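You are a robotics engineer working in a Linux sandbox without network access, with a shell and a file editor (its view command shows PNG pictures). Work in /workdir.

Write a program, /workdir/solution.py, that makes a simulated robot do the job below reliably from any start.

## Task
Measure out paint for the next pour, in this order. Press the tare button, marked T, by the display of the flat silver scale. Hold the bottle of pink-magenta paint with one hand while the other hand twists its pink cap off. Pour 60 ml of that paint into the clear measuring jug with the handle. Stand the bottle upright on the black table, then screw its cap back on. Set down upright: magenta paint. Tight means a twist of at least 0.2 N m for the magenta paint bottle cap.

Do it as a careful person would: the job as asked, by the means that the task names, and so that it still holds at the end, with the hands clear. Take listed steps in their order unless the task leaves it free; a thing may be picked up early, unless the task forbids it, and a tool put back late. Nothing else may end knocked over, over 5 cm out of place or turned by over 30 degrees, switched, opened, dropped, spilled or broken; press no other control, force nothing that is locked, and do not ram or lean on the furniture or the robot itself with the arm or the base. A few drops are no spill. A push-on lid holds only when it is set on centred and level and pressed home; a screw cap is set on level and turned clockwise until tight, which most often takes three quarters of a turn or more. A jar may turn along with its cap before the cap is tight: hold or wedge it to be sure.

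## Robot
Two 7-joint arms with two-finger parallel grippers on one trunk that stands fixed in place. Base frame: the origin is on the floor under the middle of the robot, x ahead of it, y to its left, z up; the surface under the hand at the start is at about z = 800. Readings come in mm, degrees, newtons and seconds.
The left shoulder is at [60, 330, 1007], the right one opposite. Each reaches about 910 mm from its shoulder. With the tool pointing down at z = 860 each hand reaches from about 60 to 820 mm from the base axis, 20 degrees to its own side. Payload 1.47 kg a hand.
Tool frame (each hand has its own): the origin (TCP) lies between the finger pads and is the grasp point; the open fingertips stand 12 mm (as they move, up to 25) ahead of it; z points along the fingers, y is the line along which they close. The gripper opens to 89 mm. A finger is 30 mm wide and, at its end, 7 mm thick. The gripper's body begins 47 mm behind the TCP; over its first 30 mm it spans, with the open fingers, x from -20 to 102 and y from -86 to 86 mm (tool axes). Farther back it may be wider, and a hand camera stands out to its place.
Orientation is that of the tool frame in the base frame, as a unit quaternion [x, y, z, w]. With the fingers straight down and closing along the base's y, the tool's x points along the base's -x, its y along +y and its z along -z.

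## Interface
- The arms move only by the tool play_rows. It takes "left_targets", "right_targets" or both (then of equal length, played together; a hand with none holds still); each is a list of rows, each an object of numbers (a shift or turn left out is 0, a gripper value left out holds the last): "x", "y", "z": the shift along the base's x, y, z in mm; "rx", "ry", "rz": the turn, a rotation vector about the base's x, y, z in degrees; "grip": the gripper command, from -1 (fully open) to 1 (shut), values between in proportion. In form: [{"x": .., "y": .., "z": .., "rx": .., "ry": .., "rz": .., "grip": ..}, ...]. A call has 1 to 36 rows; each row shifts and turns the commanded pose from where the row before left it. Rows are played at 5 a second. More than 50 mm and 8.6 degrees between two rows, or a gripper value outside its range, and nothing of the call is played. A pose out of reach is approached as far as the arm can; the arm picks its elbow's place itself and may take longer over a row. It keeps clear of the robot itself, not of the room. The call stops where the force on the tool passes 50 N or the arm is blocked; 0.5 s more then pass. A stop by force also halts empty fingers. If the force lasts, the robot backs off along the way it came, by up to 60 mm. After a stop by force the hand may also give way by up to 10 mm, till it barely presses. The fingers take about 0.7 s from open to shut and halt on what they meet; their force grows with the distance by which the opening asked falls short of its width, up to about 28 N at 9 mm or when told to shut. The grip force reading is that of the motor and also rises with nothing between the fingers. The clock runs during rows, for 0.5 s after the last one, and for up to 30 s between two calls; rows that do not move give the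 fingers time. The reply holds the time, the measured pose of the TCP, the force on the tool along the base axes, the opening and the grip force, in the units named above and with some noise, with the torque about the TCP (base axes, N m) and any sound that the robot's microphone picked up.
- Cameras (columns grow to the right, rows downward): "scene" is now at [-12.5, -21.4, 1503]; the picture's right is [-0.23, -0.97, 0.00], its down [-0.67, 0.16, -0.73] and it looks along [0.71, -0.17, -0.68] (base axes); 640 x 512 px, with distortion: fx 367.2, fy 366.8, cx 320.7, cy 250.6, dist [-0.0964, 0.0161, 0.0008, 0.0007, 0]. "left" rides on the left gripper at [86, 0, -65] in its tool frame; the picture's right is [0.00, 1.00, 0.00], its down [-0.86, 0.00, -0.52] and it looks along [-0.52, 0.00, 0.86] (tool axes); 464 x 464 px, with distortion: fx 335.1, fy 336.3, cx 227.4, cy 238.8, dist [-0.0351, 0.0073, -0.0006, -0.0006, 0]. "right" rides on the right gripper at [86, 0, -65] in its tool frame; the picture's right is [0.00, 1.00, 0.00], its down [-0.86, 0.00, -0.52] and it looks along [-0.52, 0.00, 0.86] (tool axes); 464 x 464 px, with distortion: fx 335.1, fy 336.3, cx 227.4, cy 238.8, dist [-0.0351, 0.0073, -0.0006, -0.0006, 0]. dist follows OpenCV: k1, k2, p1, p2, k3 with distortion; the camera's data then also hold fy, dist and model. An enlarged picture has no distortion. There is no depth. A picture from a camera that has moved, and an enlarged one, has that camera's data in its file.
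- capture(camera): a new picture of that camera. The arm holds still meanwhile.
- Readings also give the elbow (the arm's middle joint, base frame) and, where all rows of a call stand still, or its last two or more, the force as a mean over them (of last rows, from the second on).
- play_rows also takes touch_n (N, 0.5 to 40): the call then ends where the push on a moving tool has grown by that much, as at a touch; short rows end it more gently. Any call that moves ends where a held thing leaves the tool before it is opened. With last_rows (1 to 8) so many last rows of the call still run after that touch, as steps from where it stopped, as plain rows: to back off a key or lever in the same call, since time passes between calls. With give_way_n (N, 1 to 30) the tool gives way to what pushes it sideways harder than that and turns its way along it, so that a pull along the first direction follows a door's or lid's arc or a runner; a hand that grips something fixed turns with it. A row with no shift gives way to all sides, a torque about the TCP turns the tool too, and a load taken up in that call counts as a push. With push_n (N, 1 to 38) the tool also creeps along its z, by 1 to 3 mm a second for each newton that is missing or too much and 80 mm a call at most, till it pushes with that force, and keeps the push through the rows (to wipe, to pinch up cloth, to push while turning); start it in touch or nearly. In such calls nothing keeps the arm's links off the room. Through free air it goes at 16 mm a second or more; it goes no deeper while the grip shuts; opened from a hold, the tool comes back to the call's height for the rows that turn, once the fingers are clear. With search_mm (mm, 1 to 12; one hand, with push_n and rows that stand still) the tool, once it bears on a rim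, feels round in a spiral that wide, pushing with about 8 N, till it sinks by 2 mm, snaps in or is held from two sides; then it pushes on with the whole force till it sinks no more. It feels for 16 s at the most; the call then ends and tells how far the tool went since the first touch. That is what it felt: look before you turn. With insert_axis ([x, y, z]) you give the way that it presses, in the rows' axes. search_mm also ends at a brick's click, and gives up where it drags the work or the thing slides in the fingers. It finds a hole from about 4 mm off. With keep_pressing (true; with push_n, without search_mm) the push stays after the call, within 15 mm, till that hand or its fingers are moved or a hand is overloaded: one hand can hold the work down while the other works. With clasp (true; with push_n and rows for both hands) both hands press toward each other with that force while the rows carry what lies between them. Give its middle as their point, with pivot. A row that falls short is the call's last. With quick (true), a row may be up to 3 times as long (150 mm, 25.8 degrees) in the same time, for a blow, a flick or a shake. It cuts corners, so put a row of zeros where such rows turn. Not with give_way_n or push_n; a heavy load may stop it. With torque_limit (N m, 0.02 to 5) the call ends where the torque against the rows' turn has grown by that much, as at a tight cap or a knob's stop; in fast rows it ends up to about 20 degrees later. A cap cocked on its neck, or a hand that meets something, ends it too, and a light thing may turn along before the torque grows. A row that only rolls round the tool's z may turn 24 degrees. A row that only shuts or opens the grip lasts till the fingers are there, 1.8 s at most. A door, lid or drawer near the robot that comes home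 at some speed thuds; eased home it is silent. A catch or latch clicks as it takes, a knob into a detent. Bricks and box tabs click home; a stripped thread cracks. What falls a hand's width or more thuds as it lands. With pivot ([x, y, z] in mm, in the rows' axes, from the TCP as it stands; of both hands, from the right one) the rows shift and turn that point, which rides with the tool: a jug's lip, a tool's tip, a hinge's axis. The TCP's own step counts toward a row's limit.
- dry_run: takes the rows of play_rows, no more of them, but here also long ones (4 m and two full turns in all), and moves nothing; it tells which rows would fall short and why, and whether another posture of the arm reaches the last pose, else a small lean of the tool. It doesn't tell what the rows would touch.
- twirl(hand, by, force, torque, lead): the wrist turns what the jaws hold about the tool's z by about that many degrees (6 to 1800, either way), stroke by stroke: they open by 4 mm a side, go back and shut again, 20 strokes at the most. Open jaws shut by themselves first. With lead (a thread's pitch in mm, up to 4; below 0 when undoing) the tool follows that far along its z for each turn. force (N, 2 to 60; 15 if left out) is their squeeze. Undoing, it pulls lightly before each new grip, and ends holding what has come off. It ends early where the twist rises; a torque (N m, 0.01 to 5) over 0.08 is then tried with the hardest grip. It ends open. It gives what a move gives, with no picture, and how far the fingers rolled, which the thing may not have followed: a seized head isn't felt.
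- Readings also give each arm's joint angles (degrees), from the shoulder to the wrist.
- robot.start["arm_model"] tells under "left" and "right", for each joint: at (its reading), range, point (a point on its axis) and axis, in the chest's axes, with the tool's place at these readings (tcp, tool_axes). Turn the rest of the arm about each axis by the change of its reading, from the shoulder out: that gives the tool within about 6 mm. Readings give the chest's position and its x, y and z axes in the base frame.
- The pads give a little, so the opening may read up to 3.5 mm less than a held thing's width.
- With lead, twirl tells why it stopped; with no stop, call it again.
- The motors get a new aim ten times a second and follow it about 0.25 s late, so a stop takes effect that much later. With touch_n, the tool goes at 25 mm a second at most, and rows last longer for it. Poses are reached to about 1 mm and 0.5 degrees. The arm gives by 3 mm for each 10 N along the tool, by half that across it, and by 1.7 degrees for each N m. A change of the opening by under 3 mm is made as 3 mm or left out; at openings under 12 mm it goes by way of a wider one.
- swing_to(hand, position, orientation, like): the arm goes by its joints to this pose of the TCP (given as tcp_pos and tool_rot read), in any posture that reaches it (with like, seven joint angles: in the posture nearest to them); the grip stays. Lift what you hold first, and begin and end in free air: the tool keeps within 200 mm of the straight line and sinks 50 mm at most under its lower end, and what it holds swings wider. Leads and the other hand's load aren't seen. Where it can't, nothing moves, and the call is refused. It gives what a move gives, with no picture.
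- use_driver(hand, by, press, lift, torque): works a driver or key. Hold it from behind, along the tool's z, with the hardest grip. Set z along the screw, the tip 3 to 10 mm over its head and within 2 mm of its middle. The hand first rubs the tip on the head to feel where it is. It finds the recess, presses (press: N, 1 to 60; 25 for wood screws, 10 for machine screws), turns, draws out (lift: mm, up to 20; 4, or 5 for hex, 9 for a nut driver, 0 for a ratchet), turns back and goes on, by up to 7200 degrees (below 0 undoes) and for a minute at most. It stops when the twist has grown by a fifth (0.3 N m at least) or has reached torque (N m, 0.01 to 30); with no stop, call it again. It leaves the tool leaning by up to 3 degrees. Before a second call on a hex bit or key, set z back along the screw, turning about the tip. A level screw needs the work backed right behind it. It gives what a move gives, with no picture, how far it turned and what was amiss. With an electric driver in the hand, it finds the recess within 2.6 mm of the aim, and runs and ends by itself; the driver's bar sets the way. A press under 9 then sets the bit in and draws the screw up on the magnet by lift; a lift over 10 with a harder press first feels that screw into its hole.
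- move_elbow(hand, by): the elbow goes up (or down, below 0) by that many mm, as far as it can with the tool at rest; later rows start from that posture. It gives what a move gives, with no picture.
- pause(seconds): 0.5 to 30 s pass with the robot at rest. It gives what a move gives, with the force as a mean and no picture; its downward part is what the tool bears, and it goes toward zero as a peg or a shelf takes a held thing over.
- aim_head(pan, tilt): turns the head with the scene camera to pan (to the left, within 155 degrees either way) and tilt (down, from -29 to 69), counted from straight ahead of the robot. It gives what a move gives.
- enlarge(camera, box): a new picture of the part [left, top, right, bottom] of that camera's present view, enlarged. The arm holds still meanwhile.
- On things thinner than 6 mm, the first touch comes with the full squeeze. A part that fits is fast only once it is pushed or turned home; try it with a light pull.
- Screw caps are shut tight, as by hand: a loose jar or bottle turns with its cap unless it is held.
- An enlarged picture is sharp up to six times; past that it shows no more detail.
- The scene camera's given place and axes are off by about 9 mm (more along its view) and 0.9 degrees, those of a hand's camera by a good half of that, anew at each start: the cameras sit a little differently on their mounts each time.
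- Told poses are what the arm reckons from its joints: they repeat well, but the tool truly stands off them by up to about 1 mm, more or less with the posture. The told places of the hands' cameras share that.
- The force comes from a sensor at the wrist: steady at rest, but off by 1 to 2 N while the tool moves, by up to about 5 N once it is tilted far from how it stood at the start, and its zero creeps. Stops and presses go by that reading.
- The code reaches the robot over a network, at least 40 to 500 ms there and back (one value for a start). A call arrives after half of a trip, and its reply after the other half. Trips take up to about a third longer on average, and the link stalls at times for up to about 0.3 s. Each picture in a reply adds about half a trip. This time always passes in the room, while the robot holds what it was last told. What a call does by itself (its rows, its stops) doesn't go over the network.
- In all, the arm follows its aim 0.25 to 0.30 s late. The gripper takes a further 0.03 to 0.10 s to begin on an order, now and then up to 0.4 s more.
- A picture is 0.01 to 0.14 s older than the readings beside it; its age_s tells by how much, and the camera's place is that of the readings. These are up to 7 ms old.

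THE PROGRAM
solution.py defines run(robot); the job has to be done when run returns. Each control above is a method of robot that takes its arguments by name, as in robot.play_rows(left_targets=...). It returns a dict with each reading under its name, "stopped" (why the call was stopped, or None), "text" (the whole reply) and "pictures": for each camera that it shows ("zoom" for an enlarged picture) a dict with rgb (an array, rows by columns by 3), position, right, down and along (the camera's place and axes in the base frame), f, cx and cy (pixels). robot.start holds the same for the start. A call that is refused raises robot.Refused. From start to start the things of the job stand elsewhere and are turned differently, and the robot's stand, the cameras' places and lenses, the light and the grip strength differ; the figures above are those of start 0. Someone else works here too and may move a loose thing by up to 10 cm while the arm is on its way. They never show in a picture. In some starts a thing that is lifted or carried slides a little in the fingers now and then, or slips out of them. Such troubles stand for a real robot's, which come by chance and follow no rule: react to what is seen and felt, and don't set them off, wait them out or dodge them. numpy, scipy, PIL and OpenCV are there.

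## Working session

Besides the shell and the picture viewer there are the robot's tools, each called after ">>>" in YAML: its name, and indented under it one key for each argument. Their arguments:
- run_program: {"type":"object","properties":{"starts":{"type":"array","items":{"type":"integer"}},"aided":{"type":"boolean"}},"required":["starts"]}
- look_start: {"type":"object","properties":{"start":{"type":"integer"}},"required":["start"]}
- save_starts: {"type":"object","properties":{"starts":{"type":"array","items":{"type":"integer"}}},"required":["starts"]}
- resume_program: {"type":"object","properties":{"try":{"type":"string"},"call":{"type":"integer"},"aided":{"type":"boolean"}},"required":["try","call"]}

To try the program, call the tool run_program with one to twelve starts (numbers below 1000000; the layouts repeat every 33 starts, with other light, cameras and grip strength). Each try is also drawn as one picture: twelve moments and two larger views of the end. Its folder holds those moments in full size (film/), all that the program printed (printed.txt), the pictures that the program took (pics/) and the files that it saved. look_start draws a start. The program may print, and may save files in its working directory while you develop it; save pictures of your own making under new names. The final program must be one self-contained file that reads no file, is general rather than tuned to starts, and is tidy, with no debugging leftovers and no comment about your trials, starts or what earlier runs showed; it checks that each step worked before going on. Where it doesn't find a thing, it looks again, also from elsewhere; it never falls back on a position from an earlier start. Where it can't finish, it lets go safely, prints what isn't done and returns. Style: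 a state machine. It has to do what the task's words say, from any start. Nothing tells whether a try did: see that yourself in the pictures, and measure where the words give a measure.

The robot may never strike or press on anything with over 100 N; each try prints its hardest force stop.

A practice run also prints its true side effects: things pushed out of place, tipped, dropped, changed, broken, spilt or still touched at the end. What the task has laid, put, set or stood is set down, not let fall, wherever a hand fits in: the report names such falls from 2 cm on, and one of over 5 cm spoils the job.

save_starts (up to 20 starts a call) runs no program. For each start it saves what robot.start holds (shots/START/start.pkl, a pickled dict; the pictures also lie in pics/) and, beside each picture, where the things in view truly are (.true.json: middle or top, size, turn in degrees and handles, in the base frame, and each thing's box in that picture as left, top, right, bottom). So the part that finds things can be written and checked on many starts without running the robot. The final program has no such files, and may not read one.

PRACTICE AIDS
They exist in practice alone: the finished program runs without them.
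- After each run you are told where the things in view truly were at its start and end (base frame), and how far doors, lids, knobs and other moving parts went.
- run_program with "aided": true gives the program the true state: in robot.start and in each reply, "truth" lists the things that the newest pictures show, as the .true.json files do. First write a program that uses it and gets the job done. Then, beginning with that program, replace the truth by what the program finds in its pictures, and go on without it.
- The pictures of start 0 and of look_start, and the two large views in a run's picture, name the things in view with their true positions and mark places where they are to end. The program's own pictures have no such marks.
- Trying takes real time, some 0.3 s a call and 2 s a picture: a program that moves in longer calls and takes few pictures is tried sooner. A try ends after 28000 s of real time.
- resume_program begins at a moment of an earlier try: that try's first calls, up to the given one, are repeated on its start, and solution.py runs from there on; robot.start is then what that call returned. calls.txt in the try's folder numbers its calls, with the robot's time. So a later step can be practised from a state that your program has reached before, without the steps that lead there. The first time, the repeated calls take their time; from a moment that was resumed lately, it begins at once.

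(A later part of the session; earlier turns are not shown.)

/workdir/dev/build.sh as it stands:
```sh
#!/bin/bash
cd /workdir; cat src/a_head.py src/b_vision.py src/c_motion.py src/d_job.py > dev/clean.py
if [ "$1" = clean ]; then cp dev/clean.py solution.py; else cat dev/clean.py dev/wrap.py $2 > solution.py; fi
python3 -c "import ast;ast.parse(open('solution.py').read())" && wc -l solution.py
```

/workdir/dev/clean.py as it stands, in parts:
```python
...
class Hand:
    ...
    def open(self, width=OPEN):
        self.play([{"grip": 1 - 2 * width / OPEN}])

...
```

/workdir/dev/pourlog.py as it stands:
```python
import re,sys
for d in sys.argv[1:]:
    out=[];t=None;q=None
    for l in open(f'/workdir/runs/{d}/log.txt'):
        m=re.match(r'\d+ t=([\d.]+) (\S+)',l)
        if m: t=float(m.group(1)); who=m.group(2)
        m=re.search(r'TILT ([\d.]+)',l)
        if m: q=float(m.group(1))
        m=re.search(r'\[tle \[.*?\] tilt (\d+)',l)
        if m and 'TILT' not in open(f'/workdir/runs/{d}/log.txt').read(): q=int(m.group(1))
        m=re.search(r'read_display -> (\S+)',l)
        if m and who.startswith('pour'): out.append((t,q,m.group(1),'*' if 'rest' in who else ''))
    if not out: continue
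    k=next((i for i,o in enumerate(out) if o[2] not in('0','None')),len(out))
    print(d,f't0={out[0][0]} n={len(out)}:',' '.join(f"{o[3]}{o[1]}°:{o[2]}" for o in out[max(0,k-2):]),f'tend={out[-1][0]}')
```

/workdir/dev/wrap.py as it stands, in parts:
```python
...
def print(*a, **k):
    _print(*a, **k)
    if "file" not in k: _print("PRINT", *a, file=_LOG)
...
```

>>> run_program:
  starts: [1,3,18,38]
  aided: true

```text
start 1: the program ran to its end; ended at 374 s after 308 calls; force stops 0; side effects: none; picture: runs/034_start1/film.png
truly, at the start (base frame, mm): scale tare button middle [394.0, -485.0, 819.0], slid to -0.0 (shut 0.0, open 2.0); magenta paint bottle middle [305.0, 21.0, 867.0], turned 167.0 degrees; measuring jug middle [498.0, -445.0, 890.0], turned -90.0 degrees; painting table middle [700.0, 400.0, 400.0], turned -90.0 degrees; magenta paint bottle cap middle [305.0, 21.0, 931.0], turned 167.0 degrees
truly, at the end (base frame, mm): scale tare button middle [394.0, -485.0, 819.0], slid to -0.0 (shut 0.0, open 2.0); magenta paint bottle middle [370.0, 24.0, 867.0], turned 175.0 degrees; measuring jug middle [498.0, -445.0, 890.0], turned -90.0 degrees; painting table middle [700.0, 400.0, 400.0], turned -90.0 degrees; magenta paint bottle cap middle [339.0, 224.0, 807.0], turned 177.0 degrees; aqua stirring stick middle [541.0, 62.0, 853.0], turned -107.0 degrees; aqua paint cup middle [545.0, 73.0, 840.0], turned -90.0 degrees; painting spatula middle [581.0, 222.0, 810.0], turned -169.0 degrees; blue stirring stick middle [629.0, 117.0, 856.0], turned -35.0 degrees; blue paint cup middle [612.0, 124.0, 840.0], turned -90.0 degrees; teal stirring stick middle [695.0, 73.0, 853.0], turned -77.0 degrees; teal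 paint cup middle [693.0, 84.0, 840.0], turned -90.0 degrees; plastic paint spreader middle [670.0, -130.0, 804.0], turned -20.0 degrees; pale blue stirring stick middle [689.0, 167.0, 853.0], turned -66.0 degrees; pale blue paint cup middle [684.0, 177.0, 840.0], turned -90.0 degrees
truly, parts that move: scale tare button slides from 0 (shut) to 2 (open) mm: -0 at the start, -0 to 1.1 on the way, -0 at the end
50@84.3 +0@83.1 +1@83.1 +3@84.6 +3@85.4 +3@85.4
Not done: pour the paint; stand the bottle on the table; screw the cap back on

start 3: the program ran to its end; ended at 356 s after 307 calls; force stops 0; side effects: none; picture: runs/034_start3/film.png
truly, at the start (base frame, mm): scale tare button middle [394.0, -485.0, 819.0], slid to -0.0 (shut 0.0, open 2.0); magenta paint bottle middle [386.0, -290.0, 867.0], turned -61.0 degrees; measuring jug middle [498.0, -445.0, 890.0], turned -90.0 degrees; painting table middle [700.0, 400.0, 400.0], turned -90.0 degrees; magenta paint bottle cap middle [386.0, -290.0, 931.0], turned -61.0 degrees; aqua stirring stick middle [541.0, 62.0, 853.0], turned -107.0 degrees; aqua paint cup middle [545.0, 73.0, 840.0], turned -90.0 degrees
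truly, at the end (base frame, mm): scale tare button middle [394.0, -485.0, 819.0], slid to -0.0 (shut 0.0, open 2.0); magenta paint bottle middle [368.0, 26.0, 867.0], turned -64.0 degrees; measuring jug middle [498.0, -445.0, 890.0], turned -90.0 degrees; painting table middle [700.0, 400.0, 400.0], turned -90.0 degrees; magenta paint bottle cap middle [339.0, 225.0, 807.0], turned -54.0 degrees; aqua stirring stick middle [541.0, 62.0, 853.0], turned -107.0 degrees; aqua paint cup middle [545.0, 73.0, 840.0], turned -90.0 degrees; painting spatula middle [581.0, 222.0, 810.0], turned -169.0 degrees; blue stirring stick middle [629.0, 117.0, 856.0], turned -35.0 degrees; blue paint cup middle [612.0, 124.0, 840.0], turned -90.0 degrees; teal stirring stick middle [695.0, 73.0, 853.0], turned -77.0 degrees; teal paint cup middle [693.0, 84.0, 840.0], turned -90.0 degrees; plastic paint spreader middle [670.0, -130.0, 804.0], turned -20.0 degrees; pale blue stirring stick middle [689.0, 167.0, 853.0], turned -66.0 degrees; pale blue paint cup middle [684.0, 177.0, 840.0], turned -90.0 degrees
truly, parts that move: scale tare button slides from 0 (shut) to 2 (open) mm: -0 at the start, -0 to 1.3 on the way, -0 at the end
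49@81.4 +0@80.2 +4@81.7 +3@81.7 +5@82.9 +3@83.3
Not done: pour the paint; stand the bottle on the table; screw the cap back on

start 18: the program ran to its end; ended at 332 s after 329 calls; force stops 0; side effects: none; picture: runs/034_start18/film.png
truly, at the start (base frame, mm): scale tare button middle [394.0, -435.0, 819.0], slid to -0.0 (shut 0.0, open 2.0); magenta paint bottle middle [344.0, 53.0, 867.0], turned 92.0 degrees; measuring jug middle [498.0, -395.0, 890.0], turned -90.0 degrees; painting table middle [700.0, 450.0, 400.0], turned -90.0 degrees; magenta paint bottle cap middle [344.0, 53.0, 931.0], turned 92.0 degrees; aqua stirring stick middle [541.0, 112.0, 853.0], turned -107.0 degrees; aqua paint cup middle [545.0, 123.0, 840.0], turned -90.0 degrees
truly, at the end (base frame, mm): scale tare button middle [394.0, -435.0, 819.0], slid to -0.0 (shut 0.0, open 2.0); magenta paint bottle middle [369.0, 72.0, 867.0], turned 86.0 degrees; measuring jug middle [498.0, -395.0, 890.0], turned -90.0 degrees; painting table middle [700.0, 450.0, 400.0], turned -90.0 degrees; magenta paint bottle cap middle [340.0, 274.0, 807.0], turned 111.0 degrees; aqua stirring stick middle [541.0, 112.0, 853.0], turned -107.0 degrees; aqua paint cup middle [545.0, 123.0, 840.0], turned -90.0 degrees; painting spatula middle [581.0, 272.0, 810.0], turned -169.0 degrees; blue stirring stick middle [629.0, 167.0, 856.0], turned -35.0 degrees; blue paint cup middle [612.0, 174.0, 840.0], turned -90.0 degrees; teal stirring stick middle [695.0, 123.0, 853.0], turned -77.0 degrees; teal paint cup middle [693.0, 134.0, 840.0], turned -90.0 degrees; pale blue stirring stick middle [689.0, 217.0, 853.0], turned -66.0 degrees; pale blue paint cup middle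 [684.0, 227.0, 840.0], turned -90.0 degrees
truly, parts that move: scale tare button slides from 0 (shut) to 2 (open) mm: -0 at the start, -0 to 1.6 on the way, -0 at the end
49@87.5 +3@88.1 +4@88.6 +2@88.9 +4@89.4 +3@90.1
Not done: pour the paint; stand the bottle on the table; screw the cap back on

start 38: the program ran to its end; ended at 461 s after 293 calls; force stops 0; side effects: none; picture: runs/034_start38/film.png
truly, at the start (base frame, mm): scale tare button middle [444.0, -485.0, 819.0], slid to -0.0 (shut 0.0, open 2.0); magenta paint bottle middle [371.0, -230.0, 867.0], turned -82.0 degrees; measuring jug middle [548.0, -445.0, 890.0], turned -90.0 degrees; painting table middle [750.0, 400.0, 400.0], turned -90.0 degrees; magenta paint bottle cap middle [371.0, -230.0, 931.0], turned -82.0 degrees
truly, at the end (base frame, mm): scale tare button middle [444.0, -485.0, 819.0], slid to -0.0 (shut 0.0, open 2.0); magenta paint bottle middle [419.0, 25.0, 867.0], turned -83.0 degrees; measuring jug middle [548.0, -445.0, 890.0], turned -90.0 degrees; painting table middle [750.0, 400.0, 400.0], turned -90.0 degrees; magenta paint bottle cap middle [387.0, 225.0, 807.0], turned -72.0 degrees; aqua paint cup middle [595.0, 73.0, 840.0], turned -90.0 degrees; painting spatula middle [631.0, 222.0, 810.0], turned -169.0 degrees; blue stirring stick middle [679.0, 117.0, 856.0], turned -35.0 degrees; blue paint cup middle [662.0, 124.0, 840.0], turned -90.0 degrees; teal stirring stick middle [745.0, 73.0, 853.0], turned -77.0 degrees; teal paint cup middle [743.0, 84.0, 840.0], turned -90.0 degrees; plastic paint spreader middle [720.0, -130.0, 804.0], turned -20.0 degrees; pale blue stirring stick middle [739.0, 167.0, 853.0], turned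 -66.0 degrees; pale blue paint cup middle [734.0, 177.0, 840.0], turned -90.0 degrees
truly, parts that move: scale tare button slides from 0 (shut) to 2 (open) mm: -0 at the start, -0 to 1 on the way, -0 at the end
50@81.2 +3@81.4 +3@81.9 +4@82.6 +3@82.7 +5@83.4
Not done: pour the paint; stand the bottle on the table; screw the cap back on
```

```bash
cd /workdir; ls; ls dev; wc -l src/*; dev/build.sh clean; md5sum solution.py dev/final_v1.py; diff solution.py dev/final_v1.py
```

```text
dev
pics
runs
shots
solution.py
src
src_bak5
start0
build.sh
clean.py
e1.py
e2.py
e3.py
e4.py
e5.py
e6.py
e7.py
e8.py
e9.py
ends.py
final_v1.py
grid.py
k2.py
k3.py
kin.py
lg.sh
lib.py
m.jpg
m2.jpg
mont.py
pourlog.py
sheet0.jpg
sheet1.jpg
sheet2.jpg
summ.py
t1.py
t10.py
t11.py
t12.py
t13.py
t14.py
t2.py
t3.py
t4.py
t5.py
t6.py
t7.py
t8.py
t9.py
tv.py
util.py
wrap.py
x1.py
x2.py
x3.py
x4.py
x5.py
x6.py
  112 src/a_head.py
  267 src/b_vision.py
  152 src/c_motion.py
  622 src/d_job.py
 1153 total
1153 solution.py
0712b6baa7bfa9e94217288f64e4f7dd  solution.py
9b0238e347ee7ab85f4d6845808e2c40  dev/final_v1.py
945,946c945
<         """Pours, tips back and weighs; what is missing then is topped up with little more tilt than before."""
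<         tilt, limit, grams = 50.0, MOST_TILT, self.weigh_at_rest()
---
>         tilt, grams = 50.0, self.weigh_at_rest()
952,953c951,952
<         for shortfall in (2, 2, 3, 3, 3, 3):
<             if grams is None or not -2 <= grams < TARGET_G - shortfall:
---
>         for _ in range(6):
>             if grams is None or not -2 <= grams < TARGET_G - 3 or tilt >= MOST_TILT:
955c954
<             tilt = self.run_paint(grams, tilt, limit)
---
>             tilt = self.run_paint(grams, tilt)
958,959c957
<             if grams is not None:
<                 tilt, limit = tilt - 2, min(tilt + (TARGET_G - grams) / 2, MOST_TILT)
---
>             tilt -= 2
968c966
<     def run_paint(self, before, tilt, limit):
---
>     def run_paint(self, before, tilt):
988c986
<             if tilt >= limit and weights[-6:] == [grams] * 6:
---
>             if tilt >= MOST_TILT and weights[-6:] == [grams] * 6:
990c988
<             tilt = min(tilt + float(step), limit)
---
>             tilt = min(tilt + float(step), MOST_TILT)
```

```bash
cd /workdir; python3 dev/pourlog.py 034_start1 034_start3 2>&1 | tail -80
```

```text
034_start1 t0=206.0 n=88: 77.2°:0 78.9°:0 80.6°:2 81.5°:8 81.6°:14 81.6°:18 82.0°:22 82.5°:25 83.2°:29 83.6°:32 84.3°:37 84.4°:41 84.3°:45 84.0°:48 83.5°:49 83.4°:50 83.6°:51 83.8°:52 83.9°:53 84.1°:54 84.3°:56 *69.3°:50 *69.3°:50 *69.3°:50 82.3°:50 82.7°:50 83.1°:45 *68.1°:50 *68.1°:50 *68.1°:50 81.1°:50 81.5°:50 81.9°:50 82.3°:50 82.7°:50 83.1°:56 *68.1°:51 *68.1°:51 *68.1°:51 81.1°:51 81.5°:51 81.9°:51 82.3°:51 82.7°:51 83.1°:51 83.5°:51 83.9°:51 84.3°:52 84.6°:53 *69.6°:54 *69.6°:54 *69.6°:54 82.6°:54 83.0°:54 83.4°:54 83.8°:55 84.2°:54 84.6°:54 85.0°:55 85.4°:56 *70.4°:57 *70.4°:57 *70.4°:57 83.4°:57 83.8°:57 84.2°:57 84.6°:57 85.0°:58 85.4°:59 *70.4°:60 *70.4°:60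 *70.4°:60 tend=347.1
034_start3 t0=196.3 n=88: 73.8°:0 75.5°:0 77.2°:2 78.1°:6 78.5°:11 78.7°:16 78.8°:20 79.3°:24 79.6°:27 80.3°:30 80.8°:34 81.1°:37 81.4°:42 81.2°:45 80.8°:48 80.5°:49 80.3°:50 80.5°:51 80.6°:51 81.0°:52 81.4°:54 *66.4°:49 *66.4°:49 *66.4°:49 79.4°:49 79.8°:49 80.2°:51 *65.2°:49 *65.2°:49 *65.2°:49 78.2°:49 78.6°:49 79.0°:49 79.4°:49 79.8°:49 80.2°:49 80.6°:50 81.0°:50 81.4°:51 81.7°:53 *66.7°:53 *66.7°:53 *66.7°:53 79.7°:53 80.1°:53 80.5°:53 80.9°:53 81.3°:54 81.7°:55 *66.7°:56 *66.7°:56 *66.7°:56 79.7°:56 80.1°:56 80.5°:56 80.9°:56 81.3°:56 81.7°:57 82.1°:57 82.5°:58 82.9°:59 *67.9°:61 *67.9°:61 *67.9°:61 80.9°:61 81.3°:61 81.7°:61 82.1°:61 82.5°:62 82.9°:62 83.3°:64 *68.3°:64 *68.3°:64 *68.3°:64 tend=330.8
```

```bash
cd /workdir; sed -n 900,1040p solution.py; cat dev/x6.py
```

```text
        """Rolls the bottle to this tilt. From 45 degrees on its lip is over the middle of the jug."""
        axes = from_side(POUR_YAW, tilt)
        short = np.interp(tilt, (0, 45), (110, 5)) * heading(POUR_YAW - 90) + 6 * heading(POUR_YAW)
        lip = axes @ (LIP - (self.slide, 0, 0))
        self.right.move(at_height(self.jug - short - lip, POUR_Z), axes, step=25, turn_step=6)
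        if not self.right.holds(BOTTLE_D):
            raise Setback("the bottle slipped in the fingers", "stand_bottle")

    def paint_in_hand(self):
        return find_paint(self.right.look(), self.right.position, self.right.axes)

    def check_slide(self, seat):
        """Notes a small slide of the upright bottle since the paint was seen at seat; a large one is a setback."""
        shift = seat - self.paint_in_hand()
        if np.linalg.norm(shift) > 18 or not self.right.holds(BOTTLE_D):
            raise Setback("the bottle slid in the fingers", "stand_bottle")
        self.slide = max(0.0, shift[0])

    def carry_to_jug(self):
        self.watch_scale()
        seat = self.paint_in_hand()
        self.right.go_to_height(POUR_Z, step=20)
        self.check_slide(seat)
        self.tip(0)
        self.check_slide(seat)
        return "aim_at_jug"

    def aim_at_jug(self):
        """Brings the lip over the jug; a second look shows whether the jug is still there."""
        self.tip(0)
        jug = self.look_for_jug()
        if jug is not None:
            self.jug = jug
        if jug is None and self.visits["aim_at_jug"] < 2 or self.jug_overlap() > 5:
            self.step_back()
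            raise Setback("the jug isn't seen clear of the display", "find_jug")
        self.tip(25)
        self.tip(45)
        jug = self.look_for_jug()
        if (jug is None or level_distance(jug, self.jug) > 15) and self.visits["aim_at_jug"] < 4:
            self.tip(25)
            raise Setback("the jug isn't where it was", "aim_at_jug")
        return "pour"

    def pour(self):
        """Pours, tips back and weighs; what is missing then is topped up with little more tilt than before."""
        tilt, limit, grams = 50.0, MOST_TILT, self.weigh_at_rest()
        if grams is None and self.visits["pour"] < 2:
            self.tip(25)
            self.step_back()
            raise Setback("the display can't be read", "find_jug")
        self.pour_begun = True
        for shortfall in (2, 2, 3, 3, 3, 3):
            if grams is None or not -2 <= grams < TARGET_G - shortfall:
                break
            tilt = self.run_paint(grams, tilt, limit)
            self.tip(tilt - 15)
            grams = self.weigh_at_rest()
            if grams is not None:
                tilt, limit = tilt - 2, min(tilt + (TARGET_G - grams) / 2, MOST_TILT)
        self.pour_ended = True
        print("The display can't be read." if grams is None else f"The scale shows {grams} g of paint.")
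        if grams is not None and abs(grams - TARGET_G) <= 5:
            self.done.add("pour the paint")
        for tilt in (45, 25, 0):
            self.tip(tilt)
        return "stand_bottle"

    def run_paint(self, before, tilt, limit):
        """Steers the flow by the tilt, ever slower, until the amount is nearly reached or the flow breaks off."""
        times, weights = [], []
        for _ in range(120):
            self.tip(tilt)
            grams = self.weigh()
            if grams is None or weights and grams < weights[-1] - 1:
                break
            times.append(self.link.readings["t"])
            weights.append(grams)
            streaming = max(np.diff(weights), default=0) >= 4
            missing = TARGET_G + FLOW_SURPLUS_G * streaming - grams
            if grams <= before or len(weights) < 2:
                step = np.clip((TARGET_G - before) / 30, 0.4, 2.0)
            else:
                back = min(len(times), 3 if missing < 20 else 2)
                rate = max(0.0, (grams - weights[-back]) / (times[-1] - times[-back]))
                if missing <= rate * (STOP_LAG_S + (times[-1] - times[-2]) / 2):
                    break
                step = np.clip(np.sqrt(np.clip(missing / 5, 1.1, 5)) - np.sqrt(rate), -2, 1.5)
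            if tilt >= limit and weights[-6:] == [grams] * 6:
                break
            tilt = min(tilt + float(step), limit)
        return tilt

    def stand_bottle(self):
        """Sets the bottle down at the bench, however low it hangs by now, and backs away from it."""
        hand = self.right
        position, axes = self.side_pose()
        if hand.holds_something() and hand.position[2] > BODY_GRIP_Z + 5:
            hand.move(hand.position, from_side(POUR_YAW))
            hand.move(at_height(position, hand.position[2]), axes, step=25)
            hand.go_to_height(min(hand.position[2], CAP_TOP_Z + 15), step=20)
            hand.feel_towards(position - (0, 0, 20), 3)
        hand.open()
        hand.move(at_height(self.side_pose(back=60)[0], hand.position[2]), axes, step=15)
        return "regrip_bottle"

    def regrip_bottle(self):
        """Holds the standing bottle just as at first, so that its neck is at a known place."""
        hand = self.right
        if hand.position[2] > FREE_Z - 5:
            self.come_behind_bottle()
        if hand.feel_towards(self.side_pose(back=60)[0], 5):
            hand.go_to_height(FREE_Z)
            raise Setback("something is in the hand's way", "regrip_bottle")
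        for _ in range(5):
            hand.move_exactly(*self.side_pose(back=60))
            foot = find_foot(hand.look(), self.bench, 70)
            if foot is None or level_distance(foot - self.foot_offset, self.bench) > 20:
                hand.move(self.side_pose(back=110)[0] + (0, 0, 30), step=20)
                foot = find_foot(hand.look(), self.bench, 120)
            if foot is None:
                raise Setback("the bottle isn't in sight", "regrip_bottle")
            before, self.bench = self.bench, foot - self.foot_offset
            if level_distance(before, self.bench) < 2:
                break
        if not self.close_on_bottle():
            self.stand_bottle()
            raise Setback("the bottle wasn't between the fingers", "regrip_bottle")
        if not self.pour_ended:
            return "carry_to_jug"
        self.done.add("stand the bottle on the table")
        return "pick_cap_up"

    # ------------------------------------------------------------ states: closing the bottle

    def pick_cap_up(self):
        hand = self.left
        hand.point_down()
        hand.move(at_height(self.cap, max(hand.position[2], CAP_TOP_Z + 72)))
        top = hand.locate(find_cap, self.cap, CAP_YAWS, height=CAP_TOP_Z + 30 - self.cap[2])
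        if top is None:

def pour(self):
    global TARGET_G
    TARGET_G = 51; tilt = self.run_paint(0, 50, MOST_TILT); self.tip(tilt - 15); grams = self.weigh_at_rest()
    out = [f"{grams}@{tilt:.1f}"]
    for k in range(5):
        TARGET_G = grams + 3
        tilt = self.run_paint(grams, tilt - 2, tilt + 1.5); self.tip(tilt - 15); g2 = self.weigh_at_rest()
        out.append(f"+{g2 - grams}@{tilt:.1f}"); grams = g2
    print(*out)
    for tilt in (45, 25, 0): self.tip(tilt)
    self.release_bottle()
    return "finished"
Job.pour = pour
```

```bash
cd /workdir; cat dev/pourlog.py; ls runs | tail -20; ls runs/034_start1 | head; ls runs/034_start1/pics | wc -l
```

```text
import re,sys
for d in sys.argv[1:]:
    out=[];t=None;q=None
    for l in open(f'/workdir/runs/{d}/log.txt'):
        m=re.match(r'\d+ t=([\d.]+) (\S+)',l)
        if m: t=float(m.group(1)); who=m.group(2)
        m=re.search(r'TILT ([\d.]+)',l)
        if m: q=float(m.group(1))
        m=re.search(r'\[tle \[.*?\] tilt (\d+)',l)
        if m and 'TILT' not in open(f'/workdir/runs/{d}/log.txt').read(): q=int(m.group(1))
        m=re.search(r'read_display -> (\S+)',l)
        if m and who.startswith('pour'): out.append((t,q,m.group(1),'*' if 'rest' in who else ''))
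    if not out: continue
    k=next((i for i,o in enumerate(out) if o[2] not in('0','None')),len(out))
    print(d,f't0={out[0][0]} n={len(out)}:',' '.join(f"{o[3]}{o[1]}°:{o[2]}" for o in out[max(0,k-2):]),f'tend={out[-1][0]}')
032_start106
032_start107
032_start108
032_start109
032_start110
033_start111
033_start112
033_start113
033_start114
033_start115
033_start116
033_start117
033_start118
033_start119
033_start120
033_start121
034_start1
034_start18
034_start3
034_start38
calls.txt
film
film.png
log.txt
pics
printed.txt
solution.py
240
```

```bash
cd /workdir; grep -n -B6 -A8 "read_display -> 45" runs/034_start1/log.txt | tail -40 | cut -c1-260; ls runs/034_start1/pics | sed -n 90,150p | tr '\n' ' '
```

```text
261-170 t=239.6 pour>run_paint>tip play_rows R p=[421.3, -444.4, 1039.8] w=52.8 g=25.7 F=[-1.8, -0.6, -1.6] q=[-14, 33, -42, 99, 60, 143, -67] el=[239, -411, 1231] [tle [430.0, -442.0, 1041.0] tilt 85] [cap [339.0, 224.0, 807.0] tilt 0]
262-171 t=239.6 pour>run_paint>weigh enlarge [tle [430.0, -442.0, 1041.0] tilt 85] [cap [339.0, 224.0, 807.0] tilt 0]
263-      read_display -> 41
264-      TILT 84.3
265-172 t=240.8 pour>run_paint>tip play_rows R p=[420.2, -443.8, 1040.7] w=52.8 g=25.5 F=[-1.7, -0.6, -1.2] q=[-14, 33, -42, 99, 60, 143, -68] el=[238, -411, 1231] [tle [429.0, -441.0, 1042.0] tilt 84] [cap [339.0, 224.0, 807.0] tilt 0]
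266-173 t=240.8 pour>run_paint>weigh enlarge [tle [429.0, -441.0, 1042.0] tilt 84] [cap [339.0, 224.0, 807.0] tilt 0]
267:      read_display -> 45
268-      TILT 84.0
269-174 t=242.0 pour>run_paint>tip play_rows R p=[420.2, -443.7, 1039.1] w=52.8 g=26.1 F=[-2.0, -0.8, -1.1] q=[-14, 33, -42, 100, 60, 142, -68] el=[237, -410, 1232] [tle [429.0, -441.0, 1040.0] tilt 84] [cap [339.0, 224.0, 807.0] tilt 0]
270-175 t=242.0 pour>run_paint>weigh enlarge [tle [429.0, -441.0, 1040.0] tilt 84] [cap [339.0, 224.0, 807.0] tilt 0]
271-      read_display -> 48
272-      TILT 83.5
273-176 t=243.3 pour>run_paint>tip play_rows R p=[420.2, -444.2, 1040.7] w=52.8 g=25.8 F=[-2.1, -0.8, -1.3] q=[-14, 33, -41, 99, 60, 143, -68] el=[238, -411, 1231] [tle [429.0, -441.0, 1042.0] tilt 83] [cap [339.0, 224.0, 807.0] tilt 0]
274-177 t=243.3 pour>run_paint>weigh enlarge [tle [429.0, -441.0, 1042.0] tilt 83] [cap [339.0, 224.0, 807.0] tilt 0]
275-      read_display -> 49
--
316-199 t=262.8 pour>run_paint>tip play_rows R p=[419.7, -444.0, 1040.1] w=52.8 g=25.5 F=[-1.8, -0.3, -1.1] q=[-14, 33, -42, 99, 59, 143, -69] el=[238, -411, 1231] [tle [429.0, -441.0, 1041.0] tilt 83] [cap [339.0, 224.0, 807.0] tilt 0]
317-200 t=262.8 pour>run_paint>weigh enlarge [tle [429.0, -441.0, 1041.0] tilt 83] [cap [339.0, 224.0, 807.0] tilt 0]
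318-      read_display -> 50
319-      TILT 83.1
320-201 t=264.0 pour>run_paint>tip play_rows R p=[421.0, -443.5, 1039.6] w=52.8 g=25.4 F=[-2.0, -0.9, -1.4] q=[-14, 33, -42, 99, 60, 143, -69] el=[239, -411, 1231] [tle [430.0, -441.0, 1041.0] tilt 83] [cap [339.0, 224.0, 807.0] tilt 0]
321-202 t=264.0 pour>run_paint>weigh enlarge [tle [430.0, -441.0, 1041.0] tilt 83] [cap [339.0, 224.0, 807.0] tilt 0]
322:      read_display -> 45
323-      TILT 68.1
324-203 t=265.8 pour>tip play_rows R p=[420.7, -444.4, 1040.4] w=52.8 g=26.0 F=[-2.0, -0.7, -1.5] q=[-15, 32, -41, 100, 60, 142, -83] el=[236, -412, 1233] [tle [429.0, -442.0, 1044.0] tilt 68] [cap [339.0, 224.0, 807.0] tilt 0]
325-204 t=268.0 pour>weigh_at_rest pause [tle [429.0, -442.0, 1044.0] tilt 69] [cap [339.0, 224.0, 807.0] tilt 0]
326-205 t=268.0 pour>weigh_at_rest>weigh enlarge [tle [429.0, -442.0, 1044.0] tilt 69] [cap [339.0, 224.0, 807.0] tilt 0]
327-      read_display -> 50
328-206 t=270.5 pour>weigh_at_rest pause [tle [429.0, -442.0, 1044.0] tilt 69] [cap [339.0, 224.0, 807.0] tilt 0]
329-207 t=270.5 pour>weigh_at_rest>weigh enlarge [tle [429.0, -442.0, 1044.0] tilt 69] [cap [339.0, 224.0, 807.0] tilt 0]
330-      read_display -> 50
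167_zoom.png 169_zoom.json 169_zoom.png 171_zoom.json 171_zoom.png 173_zoom.json 173_zoom.png 175_zoom.json 175_zoom.png 177_zoom.json 177_zoom.png 179_zoom.json 179_zoom.png 182_zoom.json 182_zoom.png 184_zoom.json 184_zoom.png 186_zoom.json 186_zoom.png 188_zoom.json 188_zoom.png 190_zoom.json 190_zoom.png 192_zoom.json 192_zoom.png 194_zoom.json 194_zoom.png 196_zoom.json 196_zoom.png 198_zoom.json 198_zoom.png 200_zoom.json 200_zoom.png 203_zoom.json 203_zoom.png 205_zoom.json 205_zoom.png 207_zoom.json 207_zoom.png 209_zoom.json 209_zoom.png 211_zoom.json 211_zoom.png 213_zoom.json 213_zoom.png 215_zoom.json 215_zoom.png 217_zoom.json 217_zoom.png 220_zoom.json 220_zoom.png 223_zoom.json 223_zoom.png 225_zoom.json 225_zoom.png 227_zoom.json 227_zoom.png 229_zoom.json 229_zoom.png 231_zoom.json 231_zoom.png 
```

```bash
cd /workdir; python3 - <<'E'
from PIL import Image, ImageDraw
import os
fs=[196,198,200,203,205,207,213,215,217,220,223]
d='runs/034_start1/pics/'
ims=[]
for n in fs:
    f=d+f'{n:03d}_zoom.png'
    if os.path.exists(f):
        im=Image.open(f).convert('RGB'); im.thumbnail((320,260)); ImageDraw.Draw(im).text((3,3),str(n),fill='yellow'); ims.append(im)
W=Image.new('RGB',(320*4,260*3))
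for i,im in enumerate(ims): W.paste(im,((i%4)*320,(i//4)*260))
W.save('dev/m.jpg')
E
```

```text
(no output)
```

View /workdir/dev/m.jpg

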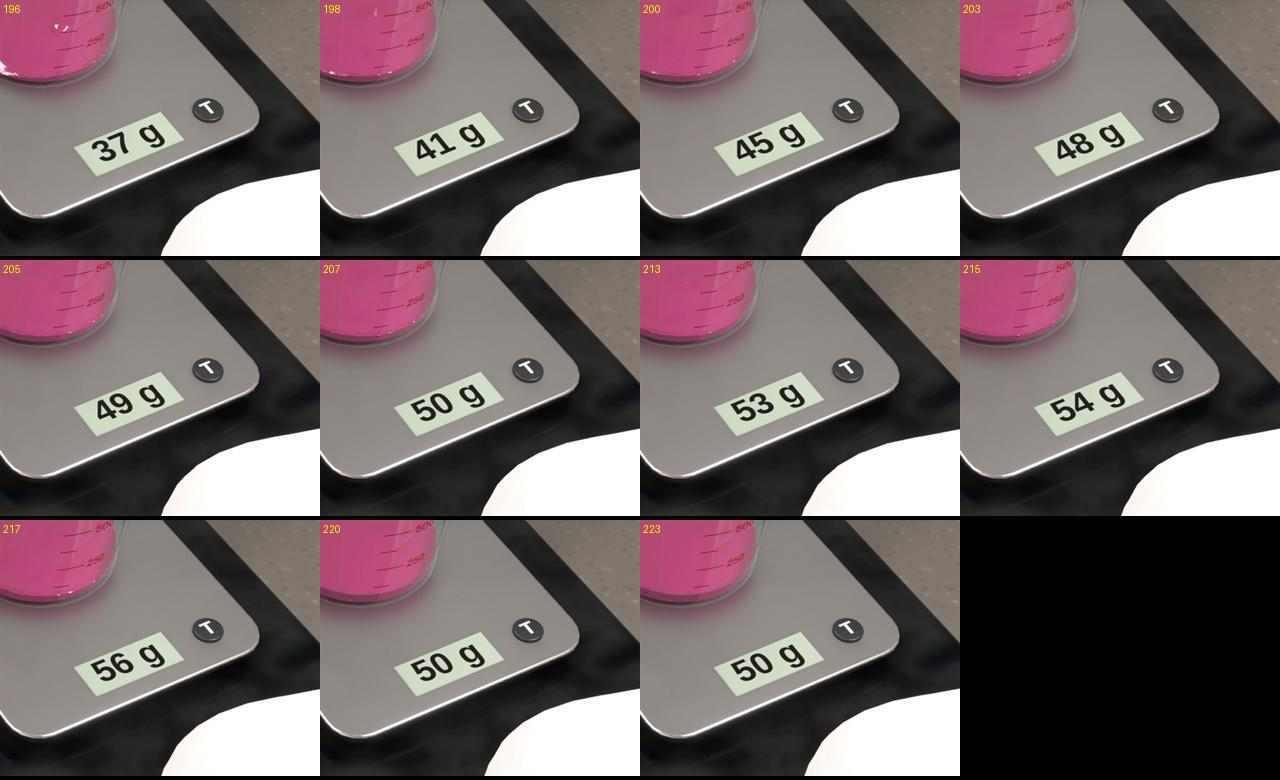

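```bash
cd /workdir; python3 - <<'E'
from PIL import Image, ImageDraw
import os
fs=[225,227,229,231,234,236,238,240,242,244,246,248,250,251,253]
d='runs/034_start1/pics/'
print(sorted(f for f in os.listdir(d) if f.endswith('png'))[70:95])
fs=[int(f[:3]) for f in sorted(os.listdir(d)) if f.endswith('zoom.png') and 225<=int(f[:3])][:16]
ims=[]
for n in fs:
    f=d+f'{n:03d}_zoom.png'
    if os.path.exists(f):
        im=Image.open(f).convert('RGB'); im.thumbnail((320,260)); ImageDraw.Draw(im).text((3,3),str(n),fill='yellow'); ims.append(im)
W=Image.new('RGB',(320*4,260*4))
for i,im in enumerate(ims): W.paste(im,((i%4)*320,(i//4)*260))
W.save('dev/m.jpg')
E
```

```text
['223_zoom.png', '225_zoom.png', '227_zoom.png', '229_zoom.png', '231_zoom.png', '234_zoom.png', '237_zoom.png', '239_zoom.png', '241_zoom.png', '243_zoom.png', '245_zoom.png', '247_zoom.png', '249_zoom.png', '251_zoom.png', '254_zoom.png', '257_zoom.png', '259_zoom.png', '261_zoom.png', '263_zoom.png', '265_zoom.png', '267_zoom.png', '269_zoom.png', '271_zoom.png', '273_zoom.png', '276_zoom.png']
```

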